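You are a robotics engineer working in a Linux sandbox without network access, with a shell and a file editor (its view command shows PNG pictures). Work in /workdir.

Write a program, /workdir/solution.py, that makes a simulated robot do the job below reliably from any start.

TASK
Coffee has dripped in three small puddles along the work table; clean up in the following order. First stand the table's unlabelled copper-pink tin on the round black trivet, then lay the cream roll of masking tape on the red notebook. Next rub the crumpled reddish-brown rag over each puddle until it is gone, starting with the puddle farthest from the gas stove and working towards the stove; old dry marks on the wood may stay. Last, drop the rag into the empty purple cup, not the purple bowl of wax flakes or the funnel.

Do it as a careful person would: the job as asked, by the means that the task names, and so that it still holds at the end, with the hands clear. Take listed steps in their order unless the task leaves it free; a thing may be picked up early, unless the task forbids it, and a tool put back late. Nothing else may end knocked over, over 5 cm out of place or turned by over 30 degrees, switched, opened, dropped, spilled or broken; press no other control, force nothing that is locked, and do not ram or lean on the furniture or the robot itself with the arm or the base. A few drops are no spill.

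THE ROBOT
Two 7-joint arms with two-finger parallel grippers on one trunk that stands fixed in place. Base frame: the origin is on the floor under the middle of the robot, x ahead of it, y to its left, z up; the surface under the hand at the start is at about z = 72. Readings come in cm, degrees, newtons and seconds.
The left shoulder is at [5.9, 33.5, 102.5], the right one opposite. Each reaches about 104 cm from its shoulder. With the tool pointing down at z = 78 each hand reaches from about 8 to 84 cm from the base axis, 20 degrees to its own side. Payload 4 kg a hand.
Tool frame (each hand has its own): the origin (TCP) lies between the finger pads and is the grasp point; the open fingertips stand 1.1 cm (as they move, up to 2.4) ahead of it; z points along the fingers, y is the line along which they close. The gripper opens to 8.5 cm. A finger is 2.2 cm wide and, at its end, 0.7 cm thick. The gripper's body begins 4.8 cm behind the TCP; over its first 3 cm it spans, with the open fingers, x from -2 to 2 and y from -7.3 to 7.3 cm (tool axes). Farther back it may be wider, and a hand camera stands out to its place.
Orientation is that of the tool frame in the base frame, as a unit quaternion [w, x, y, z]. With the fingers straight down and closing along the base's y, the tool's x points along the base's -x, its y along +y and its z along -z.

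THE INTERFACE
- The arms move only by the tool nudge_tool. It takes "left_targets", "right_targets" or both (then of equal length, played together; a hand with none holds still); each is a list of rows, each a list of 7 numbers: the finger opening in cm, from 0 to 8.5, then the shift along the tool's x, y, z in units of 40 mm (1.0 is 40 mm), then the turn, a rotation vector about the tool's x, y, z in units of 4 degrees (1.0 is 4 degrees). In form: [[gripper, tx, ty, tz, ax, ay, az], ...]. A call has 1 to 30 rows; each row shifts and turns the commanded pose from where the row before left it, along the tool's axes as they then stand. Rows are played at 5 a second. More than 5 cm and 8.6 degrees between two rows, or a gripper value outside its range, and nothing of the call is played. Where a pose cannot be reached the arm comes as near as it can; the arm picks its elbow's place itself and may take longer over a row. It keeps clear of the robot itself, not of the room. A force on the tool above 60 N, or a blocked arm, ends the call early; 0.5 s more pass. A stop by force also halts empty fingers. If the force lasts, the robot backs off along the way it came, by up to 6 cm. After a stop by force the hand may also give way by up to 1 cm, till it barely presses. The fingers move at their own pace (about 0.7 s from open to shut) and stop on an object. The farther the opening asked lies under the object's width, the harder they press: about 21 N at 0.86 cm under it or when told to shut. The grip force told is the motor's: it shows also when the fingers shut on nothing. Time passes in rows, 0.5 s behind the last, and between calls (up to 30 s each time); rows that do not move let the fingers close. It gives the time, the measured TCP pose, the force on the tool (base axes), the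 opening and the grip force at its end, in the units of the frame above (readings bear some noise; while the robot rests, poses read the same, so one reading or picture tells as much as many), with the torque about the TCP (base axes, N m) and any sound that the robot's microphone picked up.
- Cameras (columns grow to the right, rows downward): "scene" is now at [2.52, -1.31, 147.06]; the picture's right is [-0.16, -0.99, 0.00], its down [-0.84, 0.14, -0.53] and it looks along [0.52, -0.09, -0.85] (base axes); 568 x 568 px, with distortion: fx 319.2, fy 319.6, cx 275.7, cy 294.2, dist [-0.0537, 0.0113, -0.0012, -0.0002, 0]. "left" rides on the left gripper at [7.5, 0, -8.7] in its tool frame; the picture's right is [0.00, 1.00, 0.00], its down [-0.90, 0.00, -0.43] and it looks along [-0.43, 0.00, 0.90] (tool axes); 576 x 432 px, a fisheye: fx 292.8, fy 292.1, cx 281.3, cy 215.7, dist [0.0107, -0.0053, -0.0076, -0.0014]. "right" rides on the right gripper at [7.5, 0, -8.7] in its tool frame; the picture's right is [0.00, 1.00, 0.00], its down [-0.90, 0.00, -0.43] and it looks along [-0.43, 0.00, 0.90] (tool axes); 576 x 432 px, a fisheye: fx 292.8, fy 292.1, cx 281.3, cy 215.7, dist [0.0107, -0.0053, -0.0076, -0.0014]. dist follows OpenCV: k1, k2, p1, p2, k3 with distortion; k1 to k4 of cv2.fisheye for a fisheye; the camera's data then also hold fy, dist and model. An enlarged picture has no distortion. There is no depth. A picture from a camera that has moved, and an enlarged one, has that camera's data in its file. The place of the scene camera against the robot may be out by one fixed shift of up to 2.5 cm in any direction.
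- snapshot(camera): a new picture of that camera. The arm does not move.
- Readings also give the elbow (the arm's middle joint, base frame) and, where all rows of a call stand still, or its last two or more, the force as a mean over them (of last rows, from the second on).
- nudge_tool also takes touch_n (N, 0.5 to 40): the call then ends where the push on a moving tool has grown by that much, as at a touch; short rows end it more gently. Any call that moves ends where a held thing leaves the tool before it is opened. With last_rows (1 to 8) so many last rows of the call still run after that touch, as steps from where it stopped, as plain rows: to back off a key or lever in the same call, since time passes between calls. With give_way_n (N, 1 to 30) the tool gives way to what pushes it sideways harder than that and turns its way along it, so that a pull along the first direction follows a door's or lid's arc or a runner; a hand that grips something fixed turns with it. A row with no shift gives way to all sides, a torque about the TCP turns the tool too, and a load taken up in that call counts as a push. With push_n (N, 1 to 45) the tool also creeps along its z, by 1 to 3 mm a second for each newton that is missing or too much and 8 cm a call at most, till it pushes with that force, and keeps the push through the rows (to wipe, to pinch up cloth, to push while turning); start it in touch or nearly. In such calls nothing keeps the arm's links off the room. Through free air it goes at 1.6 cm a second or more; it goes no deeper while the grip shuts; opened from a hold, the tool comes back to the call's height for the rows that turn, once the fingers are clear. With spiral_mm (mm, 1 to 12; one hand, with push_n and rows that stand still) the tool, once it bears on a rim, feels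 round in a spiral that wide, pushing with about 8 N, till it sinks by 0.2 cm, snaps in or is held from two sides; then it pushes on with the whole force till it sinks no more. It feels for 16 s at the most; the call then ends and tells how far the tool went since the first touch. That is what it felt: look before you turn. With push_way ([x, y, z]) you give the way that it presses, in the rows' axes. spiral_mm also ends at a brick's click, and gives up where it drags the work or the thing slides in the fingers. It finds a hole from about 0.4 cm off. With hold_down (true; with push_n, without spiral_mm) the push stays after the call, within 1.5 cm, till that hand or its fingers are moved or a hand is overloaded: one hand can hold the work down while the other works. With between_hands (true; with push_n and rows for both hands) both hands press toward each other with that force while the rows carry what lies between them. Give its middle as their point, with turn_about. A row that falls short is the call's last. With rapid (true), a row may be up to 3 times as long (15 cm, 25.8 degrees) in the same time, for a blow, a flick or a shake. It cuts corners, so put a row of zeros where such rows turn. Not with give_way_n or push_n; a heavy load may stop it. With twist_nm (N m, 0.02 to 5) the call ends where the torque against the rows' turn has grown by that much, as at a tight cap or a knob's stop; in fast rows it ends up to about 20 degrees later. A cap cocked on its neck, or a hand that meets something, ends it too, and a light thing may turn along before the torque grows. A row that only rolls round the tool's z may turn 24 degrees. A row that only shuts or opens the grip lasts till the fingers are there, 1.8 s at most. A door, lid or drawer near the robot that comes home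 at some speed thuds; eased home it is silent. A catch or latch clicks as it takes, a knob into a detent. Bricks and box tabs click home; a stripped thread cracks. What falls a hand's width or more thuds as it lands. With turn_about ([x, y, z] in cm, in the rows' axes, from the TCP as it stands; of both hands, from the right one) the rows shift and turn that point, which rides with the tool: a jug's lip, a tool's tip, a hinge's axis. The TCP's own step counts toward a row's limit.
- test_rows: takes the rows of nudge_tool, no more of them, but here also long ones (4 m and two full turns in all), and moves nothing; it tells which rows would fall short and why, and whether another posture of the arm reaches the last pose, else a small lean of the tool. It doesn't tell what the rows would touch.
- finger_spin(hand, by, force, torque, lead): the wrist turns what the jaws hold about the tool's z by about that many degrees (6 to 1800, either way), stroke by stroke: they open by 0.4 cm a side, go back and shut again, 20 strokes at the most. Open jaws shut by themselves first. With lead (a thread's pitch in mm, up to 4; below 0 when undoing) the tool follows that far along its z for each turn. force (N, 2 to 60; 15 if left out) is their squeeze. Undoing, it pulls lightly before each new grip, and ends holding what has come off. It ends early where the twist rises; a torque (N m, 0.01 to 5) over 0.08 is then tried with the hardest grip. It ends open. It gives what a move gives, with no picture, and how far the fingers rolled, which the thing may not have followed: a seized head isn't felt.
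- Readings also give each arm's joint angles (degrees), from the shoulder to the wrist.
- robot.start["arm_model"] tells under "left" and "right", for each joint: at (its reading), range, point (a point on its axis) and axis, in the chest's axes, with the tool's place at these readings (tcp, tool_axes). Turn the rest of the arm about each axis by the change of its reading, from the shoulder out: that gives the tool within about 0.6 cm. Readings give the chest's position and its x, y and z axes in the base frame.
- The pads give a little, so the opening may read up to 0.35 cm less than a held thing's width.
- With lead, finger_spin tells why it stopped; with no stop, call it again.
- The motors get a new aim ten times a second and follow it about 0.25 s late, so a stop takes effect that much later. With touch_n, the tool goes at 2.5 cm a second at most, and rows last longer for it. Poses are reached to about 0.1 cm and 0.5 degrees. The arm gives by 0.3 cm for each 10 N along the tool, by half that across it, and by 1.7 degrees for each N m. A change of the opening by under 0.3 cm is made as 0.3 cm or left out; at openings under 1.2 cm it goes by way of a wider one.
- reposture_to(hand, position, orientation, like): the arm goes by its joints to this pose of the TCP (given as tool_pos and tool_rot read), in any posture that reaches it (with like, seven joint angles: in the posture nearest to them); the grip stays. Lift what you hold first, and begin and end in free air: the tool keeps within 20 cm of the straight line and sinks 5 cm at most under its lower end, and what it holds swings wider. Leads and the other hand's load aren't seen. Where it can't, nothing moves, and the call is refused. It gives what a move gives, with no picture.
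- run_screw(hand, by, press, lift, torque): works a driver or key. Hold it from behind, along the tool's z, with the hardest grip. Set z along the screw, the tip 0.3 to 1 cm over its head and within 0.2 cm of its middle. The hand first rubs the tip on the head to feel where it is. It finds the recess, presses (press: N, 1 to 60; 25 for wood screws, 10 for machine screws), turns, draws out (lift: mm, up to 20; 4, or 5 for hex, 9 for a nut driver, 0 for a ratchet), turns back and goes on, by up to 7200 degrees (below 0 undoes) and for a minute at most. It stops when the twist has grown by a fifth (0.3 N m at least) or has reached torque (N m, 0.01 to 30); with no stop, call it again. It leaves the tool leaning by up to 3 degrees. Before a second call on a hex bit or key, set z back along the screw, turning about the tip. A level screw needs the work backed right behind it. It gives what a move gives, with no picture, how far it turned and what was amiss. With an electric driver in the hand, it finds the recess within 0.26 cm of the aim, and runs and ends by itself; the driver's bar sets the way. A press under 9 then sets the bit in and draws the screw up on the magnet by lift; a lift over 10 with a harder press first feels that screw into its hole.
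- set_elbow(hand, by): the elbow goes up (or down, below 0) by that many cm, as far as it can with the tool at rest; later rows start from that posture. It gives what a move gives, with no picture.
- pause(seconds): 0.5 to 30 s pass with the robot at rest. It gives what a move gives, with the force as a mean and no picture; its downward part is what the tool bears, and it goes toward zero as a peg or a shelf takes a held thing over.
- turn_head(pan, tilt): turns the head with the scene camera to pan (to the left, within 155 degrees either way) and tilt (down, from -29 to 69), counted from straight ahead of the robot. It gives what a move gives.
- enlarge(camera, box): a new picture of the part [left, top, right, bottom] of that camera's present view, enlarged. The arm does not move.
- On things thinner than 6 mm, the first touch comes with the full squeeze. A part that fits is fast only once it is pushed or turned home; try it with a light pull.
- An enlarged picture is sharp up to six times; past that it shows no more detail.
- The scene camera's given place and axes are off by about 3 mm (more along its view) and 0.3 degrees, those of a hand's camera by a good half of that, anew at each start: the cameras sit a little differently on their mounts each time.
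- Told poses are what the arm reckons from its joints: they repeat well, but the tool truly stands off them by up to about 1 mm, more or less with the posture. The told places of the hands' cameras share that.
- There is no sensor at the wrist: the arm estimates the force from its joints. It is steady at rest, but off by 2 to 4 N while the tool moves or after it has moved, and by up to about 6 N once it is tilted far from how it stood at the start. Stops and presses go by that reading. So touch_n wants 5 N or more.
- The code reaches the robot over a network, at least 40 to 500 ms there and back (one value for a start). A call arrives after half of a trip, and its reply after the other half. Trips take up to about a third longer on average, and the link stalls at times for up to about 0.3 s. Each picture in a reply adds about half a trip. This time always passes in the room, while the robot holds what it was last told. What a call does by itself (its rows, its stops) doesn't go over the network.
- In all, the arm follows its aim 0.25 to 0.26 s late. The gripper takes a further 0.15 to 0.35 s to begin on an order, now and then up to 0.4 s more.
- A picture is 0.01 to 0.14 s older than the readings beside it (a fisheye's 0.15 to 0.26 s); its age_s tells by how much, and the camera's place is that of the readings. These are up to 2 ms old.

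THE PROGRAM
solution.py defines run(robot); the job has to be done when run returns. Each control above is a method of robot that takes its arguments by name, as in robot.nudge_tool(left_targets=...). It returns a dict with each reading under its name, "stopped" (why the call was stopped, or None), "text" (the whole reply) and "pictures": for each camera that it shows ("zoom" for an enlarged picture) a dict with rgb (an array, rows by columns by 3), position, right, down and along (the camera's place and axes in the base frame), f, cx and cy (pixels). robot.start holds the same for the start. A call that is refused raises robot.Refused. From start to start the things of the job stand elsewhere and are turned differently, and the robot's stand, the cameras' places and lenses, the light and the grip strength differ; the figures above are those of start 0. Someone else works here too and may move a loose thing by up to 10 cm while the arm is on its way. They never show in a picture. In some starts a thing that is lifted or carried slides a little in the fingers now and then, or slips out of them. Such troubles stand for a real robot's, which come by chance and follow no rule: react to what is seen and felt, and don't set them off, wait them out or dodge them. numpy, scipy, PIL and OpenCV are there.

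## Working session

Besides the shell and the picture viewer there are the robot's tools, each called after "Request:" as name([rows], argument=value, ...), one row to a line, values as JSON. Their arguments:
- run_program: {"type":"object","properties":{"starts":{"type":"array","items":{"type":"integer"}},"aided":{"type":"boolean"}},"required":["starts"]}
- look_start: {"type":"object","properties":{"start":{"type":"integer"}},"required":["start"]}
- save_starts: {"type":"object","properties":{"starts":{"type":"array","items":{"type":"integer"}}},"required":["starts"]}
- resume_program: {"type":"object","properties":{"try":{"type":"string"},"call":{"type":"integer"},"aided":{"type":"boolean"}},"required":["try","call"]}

Start 0 reads:
time: 0.0
left_tool_pos: [49.27, 22.96, 104.68]
left_tool_rot: [0.0, 0.0, 1.0, 0.0]
left_wrist_force: [0.0, 0.0, 0.0]
left_ft_torque: [0.0, 0.0, 0.0]
left_gripper_width: 8.53
left_grasp_force: 0.1
left_joint angles: [-12.7, 23.4, -38.7, 82.2, 14.6, 79.4, 153.7]
left_elbow: [21.79, 37.3, 141.2]
right_tool_pos: [51.71, -16.76, 101.14]
right_tool_rot: [0.0, 0.001, 1.0, 0.0]
right_wrist_force: [0.0, 0.0, 0.0]
right_ft_torque: [0.0, 0.0, 0.0]
right_gripper_width: 8.53
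right_grasp_force: 0.1
right_joint angles: [-5.0, 31.3, -41.2, 78.7, 20.5, 77.6, 143.5]
right_elbow: [27.39, -35.6, 138.71]
chest position: [-0.02, 0.01, 102.48]
chest axes: [[1.0, -0.0002, 0.0], [0.0002, 1.0, 0.0], [0.0, 0.0, 1.0]]
head pan, tilt: [-9.2, 58.0]
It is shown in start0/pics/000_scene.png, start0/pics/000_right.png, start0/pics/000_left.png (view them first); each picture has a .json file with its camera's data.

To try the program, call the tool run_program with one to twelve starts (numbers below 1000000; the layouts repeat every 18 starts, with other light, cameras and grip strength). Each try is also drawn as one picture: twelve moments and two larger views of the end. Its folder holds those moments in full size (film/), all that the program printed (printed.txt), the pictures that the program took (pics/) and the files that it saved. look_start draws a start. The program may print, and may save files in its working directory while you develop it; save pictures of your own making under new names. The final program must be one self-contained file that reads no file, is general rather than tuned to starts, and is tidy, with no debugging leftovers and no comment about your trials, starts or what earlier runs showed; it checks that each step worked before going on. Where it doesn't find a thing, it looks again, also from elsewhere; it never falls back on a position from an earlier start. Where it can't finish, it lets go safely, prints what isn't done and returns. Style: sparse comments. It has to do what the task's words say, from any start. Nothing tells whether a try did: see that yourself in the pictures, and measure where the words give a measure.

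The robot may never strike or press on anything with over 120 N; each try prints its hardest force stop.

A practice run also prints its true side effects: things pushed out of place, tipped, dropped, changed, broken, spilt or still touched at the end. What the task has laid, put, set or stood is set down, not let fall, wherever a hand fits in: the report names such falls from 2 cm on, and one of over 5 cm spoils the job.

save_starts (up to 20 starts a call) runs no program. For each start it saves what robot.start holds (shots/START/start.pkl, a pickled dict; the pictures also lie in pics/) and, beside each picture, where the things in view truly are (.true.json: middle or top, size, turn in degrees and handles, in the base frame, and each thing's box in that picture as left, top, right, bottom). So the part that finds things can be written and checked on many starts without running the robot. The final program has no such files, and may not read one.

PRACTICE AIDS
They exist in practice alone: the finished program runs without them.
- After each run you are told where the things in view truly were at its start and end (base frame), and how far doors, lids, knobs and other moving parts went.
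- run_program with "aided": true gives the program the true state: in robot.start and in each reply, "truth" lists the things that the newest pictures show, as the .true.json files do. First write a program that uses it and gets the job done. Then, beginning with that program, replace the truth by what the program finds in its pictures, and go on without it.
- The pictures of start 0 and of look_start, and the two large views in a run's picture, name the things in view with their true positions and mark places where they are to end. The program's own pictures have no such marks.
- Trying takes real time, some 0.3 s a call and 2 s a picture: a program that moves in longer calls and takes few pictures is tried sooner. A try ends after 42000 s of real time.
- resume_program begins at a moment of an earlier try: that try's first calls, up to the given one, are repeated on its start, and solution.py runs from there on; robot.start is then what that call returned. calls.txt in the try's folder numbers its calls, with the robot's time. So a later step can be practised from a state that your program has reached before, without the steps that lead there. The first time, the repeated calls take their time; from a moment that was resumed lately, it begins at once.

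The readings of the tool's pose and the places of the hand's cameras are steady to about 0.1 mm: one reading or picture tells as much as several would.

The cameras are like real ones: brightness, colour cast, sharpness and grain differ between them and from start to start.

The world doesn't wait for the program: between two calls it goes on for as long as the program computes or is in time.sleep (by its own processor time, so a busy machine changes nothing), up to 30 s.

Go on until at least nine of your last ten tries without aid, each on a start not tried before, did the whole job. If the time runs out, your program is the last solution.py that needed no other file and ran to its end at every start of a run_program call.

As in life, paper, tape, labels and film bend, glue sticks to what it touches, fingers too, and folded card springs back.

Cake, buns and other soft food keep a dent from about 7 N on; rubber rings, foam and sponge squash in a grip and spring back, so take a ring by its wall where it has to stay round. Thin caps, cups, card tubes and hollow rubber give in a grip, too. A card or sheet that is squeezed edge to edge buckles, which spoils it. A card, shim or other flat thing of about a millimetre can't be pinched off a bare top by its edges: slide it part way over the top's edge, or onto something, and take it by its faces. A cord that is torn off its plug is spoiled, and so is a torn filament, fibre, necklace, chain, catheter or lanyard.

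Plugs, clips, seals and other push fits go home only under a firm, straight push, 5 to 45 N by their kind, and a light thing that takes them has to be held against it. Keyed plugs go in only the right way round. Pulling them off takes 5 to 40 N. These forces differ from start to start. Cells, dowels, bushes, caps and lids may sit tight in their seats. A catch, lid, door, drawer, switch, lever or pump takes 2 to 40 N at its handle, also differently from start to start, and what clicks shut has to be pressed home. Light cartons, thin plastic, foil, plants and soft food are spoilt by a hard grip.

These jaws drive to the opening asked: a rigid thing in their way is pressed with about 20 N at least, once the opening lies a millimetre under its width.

```bash
cd /workdir; ls -laR . | head -50; cat start0/pics/*.json | head -150; nproc; free -g; python3 -c "import cv2, numpy, scipy; print(cv2.__version__, numpy.__version__, scipy.__version__)"; pip list 2>/dev/null
```

```text
.:
total 16
drwxr-xr-x  4 agent agent 4096 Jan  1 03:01 .
drwxr-xr-x 22 root  root  4096 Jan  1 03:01 ..
drwxr-xr-x  2 agent agent 4096 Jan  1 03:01 pics
drwxr-xr-x  3 agent agent 4096 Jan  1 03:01 start0

./pics:
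total 8
drwxr-xr-x 2 agent agent 4096 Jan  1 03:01 .
drwxr-xr-x 4 agent agent 4096 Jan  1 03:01 ..

./start0:
total 12
drwxr-xr-x 3 agent agent 4096 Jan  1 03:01 .
drwxr-xr-x 4 agent agent 4096 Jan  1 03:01 ..
drwxr-xr-x 2 agent agent 4096 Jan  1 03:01 pics

./start0/pics:
total 1180
drwxr-xr-x 2 agent agent   4096 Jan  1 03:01 .
drwxr-xr-x 3 agent agent   4096 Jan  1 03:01 ..
-rw-r--r-- 1 agent agent    269 Jan  1  1970 000_left.json
-rw-r--r-- 1 agent agent 369468 Jan  1  1970 000_left.png
-rw-r--r-- 1 agent agent    272 Jan  1  1970 000_right.json
-rw-r--r-- 1 agent agent 338692 Jan  1  1970 000_right.png
-rw-r--r-- 1 agent agent    275 Jan  1  1970 000_scene.json
-rw-r--r-- 1 agent agent 474632 Jan  1  1970 000_scene.png
{"position": [41.87, 23.1, 113.51], "right": [0.0006, 1.0, -0.0008], "down": [0.903, -0.0001, 0.4299], "along": [0.4299, -0.001, -0.903], "f": 292.8, "cx": 281.3, "cy": 215.7, "fy": 292.1, "dist": [0.0107, -0.0053, -0.0076, -0.0014], "model": "fisheye", "age_s": 0.184}{"position": [44.21, -16.72, 109.91], "right": [0.0007, 1.0, -0.0009], "down": [0.9028, -0.0003, 0.4299], "along": [0.43, -0.0011, -0.9028], "f": 292.8, "cx": 281.3, "cy": 215.7, "fy": 292.1, "dist": [0.0107, -0.0053, -0.0076, -0.0014], "model": "fisheye", "age_s": 0.185}{"position": [2.52, -1.31, 147.06], "right": [-0.1602, -0.9871, 0.0], "down": [-0.8368, 0.1358, -0.5305], "along": [0.5236, -0.085, -0.8477], "f": 319.2, "cx": 275.7, "cy": 294.2, "fy": 319.6, "dist": [-0.0537, 0.0113, -0.0012, -0.0002, 0], "model": "radial", "age_s": 0.032}2
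               total        used        free      shared  buff/cache   available
Mem:               3           0           3           0           0           3
Swap:              0           0           0
4.12.0 2.3.5 1.16.1
```

View /workdir/start0/pics/000_scene.png

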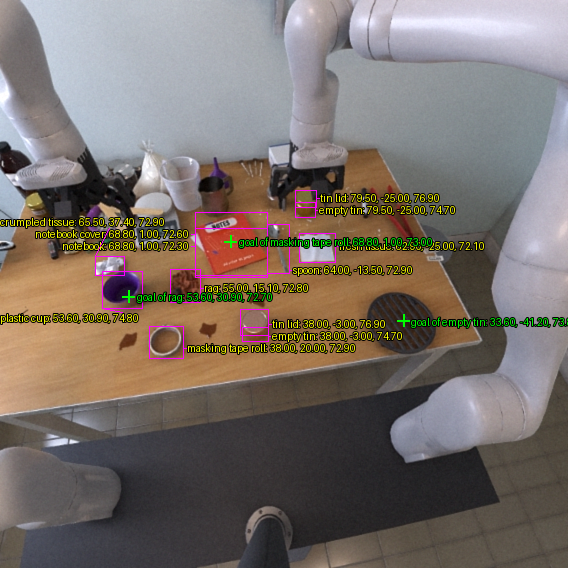

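View /workdir/start0/pics/000_right.png

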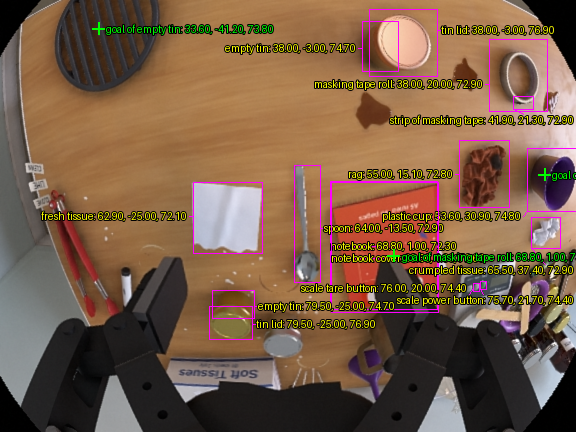

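View /workdir/start0/pics/000_left.png

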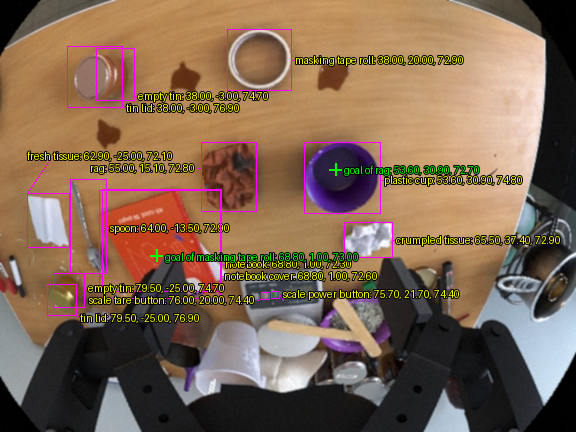

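Request:
save_starts(starts=[0,1,2,3,4,5,6,7,8,9,10,11,12,13,14,15,16,17])

```text
shots/0: start.pkl, pics/000_scene.true.json, pics/000_right.true.json, pics/000_left.true.json
shots/1: start.pkl, pics/000_scene.true.json, pics/000_right.true.json, pics/000_left.true.json
shots/2: start.pkl, pics/000_scene.true.json, pics/000_right.true.json, pics/000_left.true.json
shots/3: start.pkl, pics/000_scene.true.json, pics/000_right.true.json, pics/000_left.true.json
shots/4: start.pkl, pics/000_scene.true.json, pics/000_right.true.json, pics/000_left.true.json
shots/5: start.pkl, pics/000_scene.true.json, pics/000_right.true.json, pics/000_left.true.json
shots/6: start.pkl, pics/000_scene.true.json, pics/000_right.true.json, pics/000_left.true.json
shots/7: start.pkl, pics/000_scene.true.json, pics/000_right.true.json, pics/000_left.true.json
shots/8: start.pkl, pics/000_scene.true.json, pics/000_right.true.json, pics/000_left.true.json
shots/9: start.pkl, pics/000_scene.true.json, pics/000_right.true.json, pics/000_left.true.json
shots/10: start.pkl, pics/000_scene.true.json, pics/000_right.true.json, pics/000_left.true.json
shots/11: start.pkl, pics/000_scene.true.json, pics/000_right.true.json, pics/000_left.true.json
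shots/12: start.pkl, pics/000_scene.true.json, pics/000_right.true.json, pics/000_left.true.json
shots/13: start.pkl, pics/000_scene.true.json, pics/000_right.true.json, pics/000_left.true.json
shots/14: start.pkl, pics/000_scene.true.json, pics/000_right.true.json, pics/000_left.true.json
shots/15: start.pkl, pics/000_scene.true.json, pics/000_right.true.json, pics/000_left.true.json
shots/16: start.pkl, pics/000_scene.true.json, pics/000_right.true.json, pics/000_left.true.json
shots/17: start.pkl, pics/000_scene.true.json, pics/000_right.true.json, pics/000_left.true.json
```

```bash
cd /workdir; ls shots/0 shots/0/pics; cat shots/0/pics/000_scene.true.json; echo; python3 -c "
import pickle
d=pickle.load(open('shots/0/start.pkl','rb'))
for k,v in d.items():
    if k=='pictures':
        for c,p in v.items(): print(c,{a:(b if a!='rgb' else b.shape) for a,b in p.items()})
    else: print(k,repr(v))
"
```

```text
shots/0:
pics
start.pkl

shots/0/pics:
000_left.json
000_left.png
000_left.true.json
000_right.json
000_right.png
000_right.true.json
000_scene.json
000_scene.png
000_scene.true.json
{"time_s": 0.0, "things": [{"name": "empty tin", "centre": [38.0, -3.0, 74.7], "size": [6.5, 6.5, 5.3], "yaw": -90.0, "tilt": 0, "foot_top_z": [72.0, 77.3], "box": [242, 327, 268, 341]}, {"name": "trivet", "top": [33.6, -41.2, 73.8], "size": [12.2, 12.2], "yaw": -164.0}, {"name": "masking tape roll", "centre": [38.0, 20.0, 72.9], "size": [8.1, 8.0, 1.8], "yaw": -90.0, "tilt": 0, "foot_top_z": [72.0, 73.8], "box": [149, 326, 183, 358]}, {"name": "notebook", "centre": [68.8, 1.0, 72.3], "size": [16.5, 20.5, 0.6], "yaw": -76.0, "tilt": 0, "foot_top_z": [72.0, 72.6], "box": [195, 228, 267, 277]}, {"name": "rag", "centre": [55.0, 15.1, 72.8], "corners": [[59.0, 11.6, 72.5], [59.1, 18.4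, 72.6], [50.3, 18.5, 72.7], [51.6, 11.7, 72.0]], "top_z": 73.9, "own_corners": [[50.5, 18.7, 72.5], [51.6, 11.7, 72.0], [59.0, 11.6, 72.5], [59.1, 18.4, 72.6]], "lies_open": 0.62, "box": [170, 269, 200, 302]}, {"name": "plastic cup", "centre": [53.6, 30.9, 74.8], "size": [10.0, 9.8, 5.6], "yaw": 169.0, "tilt": 0, "foot_top_z": [72.0, 77.6], "box": [102, 271, 142, 308]}, {"name": "tin lid", "centre": [38.0, -3.0, 76.9], "size": [6.7, 6.7, 1.2], "yaw": -90.0, "tilt": 0, "foot_top_z": [76.3, 77.5], "box": [240, 309, 268, 335]}, {"name": "fresh tissue", "centre": [62.9, -25.0, 72.1], "corners": [[68.2, -20.6, 72.0], [58.1, -19.5, 72.1], [57.0, -29.4, 72.0], [67.3, -30.5, 72.0]], "top_z": 72.3, "own_corners": [[58.1, -19.5, 72.1], [57.0, -29.4, 72.0], [67.3, -30.5, 72.0], [68.2, -20.6, 72.0]], "lies_open": 1.0, "box": [299, 233, 335, 262]}, {"name": "spoon", "centre": [64.0, -13.5, 72.9], "size": [18.9, 3.9, 1.8], "yaw": 6.0, "tilt": 0, "foot_top_z": [72.0, 73.8], "handles": [[61.4, -13.8, 72.8]], "box": [267, 224, 289, 273]}, {"name": "strip of masking tape", "centre": [41.9, 21.3, 72.9], "size": [3.2, 1.8, 0.0], "yaw": 108.0, "tilt": 90, "foot_top_z": [72.0, 73.8]}, {"name": "tin lid", "centre": [79.5, -25.0, 76.9], "size": [6.7, 6.7, 1.2], "yaw": -50.0, "tilt": 0, "foot_top_z": [76.3, 77.5], "box": [295, 190, 316, 207]}, {"name": "notebook cover", "centre": [68.8, 1.0, 72.6], "handles": [[70.9, -7.0, 72.6]], "moves": "turns", "axis": [-0.97, -0.25, 0.0], "pivot": [66.8, 9.0, 72.7], "now": -0.0, "shut_open": [0.0, 178.0], "box": [195, 212, 267, 275]}, {"name": "crumpled tissue", "centre": [65.5, 37.4, 72.9], "corners": [[68.2, 34.4, 72.0], [67.2, 40.8, 72.7], [62.8, 41.0, 72.6], [63.6, 34.5, 72.4]], "top_z": 74.0, "own_corners": [[62.8, 41.0, 72.6], [63.4, 34.7, 72.0], [68.2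, 34.4, 72.0], [67.6, 39.9, 72.1]], "lies_open": 0.61, "box": [95, 256, 124, 275]}, {"name": "empty tin", "centre": [79.5, -25.0, 74.7], "size": [6.5, 6.5, 5.3], "yaw": -50.0, "tilt": 0, "foot_top_z": [72.0, 77.3], "box": [295, 202, 315, 217]}, {"name": "scale power button", "centre": [75.7, 21.7, 74.4], "handles": [[75.7, 21.6, 74.5]], "moves": "slides", "axis": [0.15, 0.02, -0.99], "now": -0.0, "shut_open": [0.0, 0.1]}, {"name": "scale tare button", "centre": [76.0, 20.0, 74.4], "handles": [[75.9, 20.0, 74.5]], "moves": "slides", "axis": [0.15, 0.02, -0.99], "now": -0.0, "shut_open": [0.0, 0.1]}]}
stopped None
text 'time: 0.0\nleft_tool_pos: [49.27, 22.96, 104.68]\nleft_tool_rot: [0.0, 0.0, 1.0, 0.0]\nleft_wrist_force: [0.0, 0.0, 0.0]\nleft_ft_torque: [0.0, 0.0, 0.0]\nleft_gripper_width: 8.53\nleft_grasp_force: 0.1\nleft_joint angles: [-12.7, 23.4, -38.7, 82.2, 14.6, 79.4, 153.7]\nleft_elbow: [21.79, 37.3, 141.2]\nright_tool_pos: [51.71, -16.76, 101.14]\nright_tool_rot: [0.0, 0.001, 1.0, 0.0]\nright_wrist_force: [0.0, 0.0, 0.0]\nright_ft_torque: [0.0, 0.0, 0.0]\nright_gripper_width: 8.53\nright_grasp_force: 0.1\nright_joint angles: [-5.0, 31.3, -41.2, 78.7, 20.5, 77.6, 143.5]\nright_elbow: [27.39, -35.6, 138.71]\nchest position: [-0.02, 0.01, 102.48]\nchest axes: [[1.0, -0.0002, 0.0], [0.0002, 1.0, 0.0], [0.0, 0.0, 1.0]]\nhead pan, tilt: [-9.2, 58.0]'
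time 0.0
left_tool_pos [49.27, 22.96, 104.68]
left_tool_rot [0.0, 0.0, 1.0, 0.0]
left_wrist_force [0.0, 0.0, 0.0]
left_ft_torque [0.0, 0.0, 0.0]
left_gripper_width 8.53
left_grasp_force 0.1
left_joint angles [-12.7, 23.4, -38.7, 82.2, 14.6, 79.4, 153.7]
left_elbow [21.79, 37.3, 141.2]
right_tool_pos [51.71, -16.76, 101.14]
right_tool_rot [0.0, 0.001, 1.0, 0.0]
right_wrist_force [0.0, 0.0, 0.0]
right_ft_torque [0.0, 0.0, 0.0]
right_gripper_width 8.53
right_grasp_force 0.1
right_joint angles [-5.0, 31.3, -41.2, 78.7, 20.5, 77.6, 143.5]
right_elbow [27.39, -35.6, 138.71]
chest position [-0.02, 0.01, 102.48]
chest axes [[1.0, -0.0002, 0.0], [0.0002, 1.0, 0.0], [0.0, 0.0, 1.0]]
head pan, tilt [-9.2, 58.0]
scene {'position': array([  2.52,  -1.31, 147.06]), 'right': array([-0.1602, -0.9871,  0.    ]), 'down': array([-0.8368,  0.1358, -0.5305]), 'along': array([ 0.5236, -0.085 , -0.8477]), 'f': 319.2, 'cx': 275.7, 'cy': 294.2, 'fy': 319.6, 'dist': array([-0.0537,  0.0113, -0.0012, -0.0002,  0.    ]), 'model': 'radial', 'age_s': 0.032, 'rgb': (568, 568, 3)}
right {'position': array([ 44.21, -16.72, 109.91]), 'right': array([ 7.e-04,  1.e+00, -9.e-04]), 'down': array([ 9.028e-01, -3.000e-04,  4.299e-01]), 'along': array([ 0.43  , -0.0011, -0.9028]), 'f': 292.8, 'cx': 281.3, 'cy': 215.7, 'fy': 292.1, 'dist': array([ 0.0107, -0.0053, -0.0076, -0.0014]), 'model': 'fisheye', 'age_s': 0.185, 'rgb': (432, 576, 3)}
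left {'position': array([ 41.87,  23.1 , 113.51]), 'right': array([ 6.e-04,  1.e+00, -8.e-04]), 'down': array([ 9.030e-01, -1.000e-04,  4.299e-01]), 'along': array([ 0.4299, -0.001 , -0.903 ]), 'f': 292.8, 'cx': 281.3, 'cy': 215.7, 'fy': 292.1, 'dist': array([ 0.0107, -0.0053, -0.0076, -0.0014]), 'model': 'fisheye', 'age_s': 0.184, 'rgb': (432, 576, 3)}
arm_model {'left': {'at': [-12.71, 23.44, -38.68, 82.23, 14.65, 79.42, 153.69], 'range': [[-175.0, 175.0], [-126.0, 126.0], [-175.0, 175.0], [2.0, 145.0], [-175.0, 175.0], [-117.0, 117.0], [-175.0, 175.0]], 'point': [[6.0, 33.0, -12.84], [5.88, 33.52, 0.0], [13.91, 35.99, 19.3], [21.82, 37.26, 38.76], [39.94, 27.61, 35.09], [49.27, 22.98, 33.14], [49.26, 22.96, 16.4]], 'axis': [[0.0, 0.0, -1.0], [-0.2201, 0.9755, 0.0], [0.3881, 0.0876, 0.9174], [0.3874, 0.8877, -0.2486], [0.881, -0.436, -0.1838], [0.4435, 0.8963, 0.0], [-0.0001, 0.0, -1.0]], 'slides': [False, False, False, False, False, False, False], 'tcp': [49.25, 22.96, 2.19], 'tool_axes': [[-1.0, 0.0003, 0.0001], [0.0003, 1.0, 0.0], [-0.0001, 0.0, -1.0]]}, 'right': {'at': [-4.96, 31.3, -41.25, 78.69, 20.54, 77.55, 143.46], 'range': [[-175.0, 175.0], [-126.0, 126.0], [-175.0, 175.0], [2.0, 145.0], [-175.0, 175.0], [-117.0, 117.0], [-175.0, 175.0]], 'point': [[6.0, -33.0, -12.84], [5.95, -33.54, 0.0], [16.79, -35.12, 17.98], [27.36, -35.55, 36.17], [43.4, -22.94, 31.9], [51.71, -16.77, 29.62], [51.7, -16.76, 12.87]], 'axis': [[0.0, 0.0, 1.0], [0.0865, 0.9963, 0.0], [-0.5176, 0.045, -0.8545], [-0.4962, 0.7978, 0.3425], [-0.785, -0.5808, 0.2155], [-0.5948, 0.8039, -0.0002], [-0.0002, 0.0001, 1.0]], 'slides': [False, False, False, False, False, False, False], 'tcp': [51.71, -16.76, -1.33], 'tool_axes': [[-1.0, 0.0007, -0.0002], [0.0007, 1.0, -0.0001], [0.0002, -0.0001, -1.0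]]}}
```

```bash
cd /workdir; mkdir -p dev; python3 -c "
import cv2,numpy as np
for g in range(3):
    ims=[cv2.imread(f'shots/{i}/pics/000_scene.png') for i in range(g*6,g*6+6)]
    print([i.shape for i in ims])
    ims=[cv2.resize(i,(568,568)) for i in ims]
    for k,i in enumerate(ims): cv2.putText(i,str(g*6+k),(5,25),0,1,(0,255,255),2)
    cv2.imwrite(f'dev/m{g}.png',np.vstack([np.hstack(ims[:3]),np.hstack(ims[3:])]))
"
```

```text
[(568, 568, 3), (568, 568, 3), (568, 568, 3), (568, 568, 3), (568, 568, 3), (568, 568, 3)]
[(568, 568, 3), (568, 568, 3), (568, 568, 3), (568, 568, 3), (568, 568, 3), (568, 568, 3)]
[(568, 568, 3), (568, 568, 3), (568, 568, 3), (568, 568, 3), (568, 568, 3), (568, 568, 3)]
```

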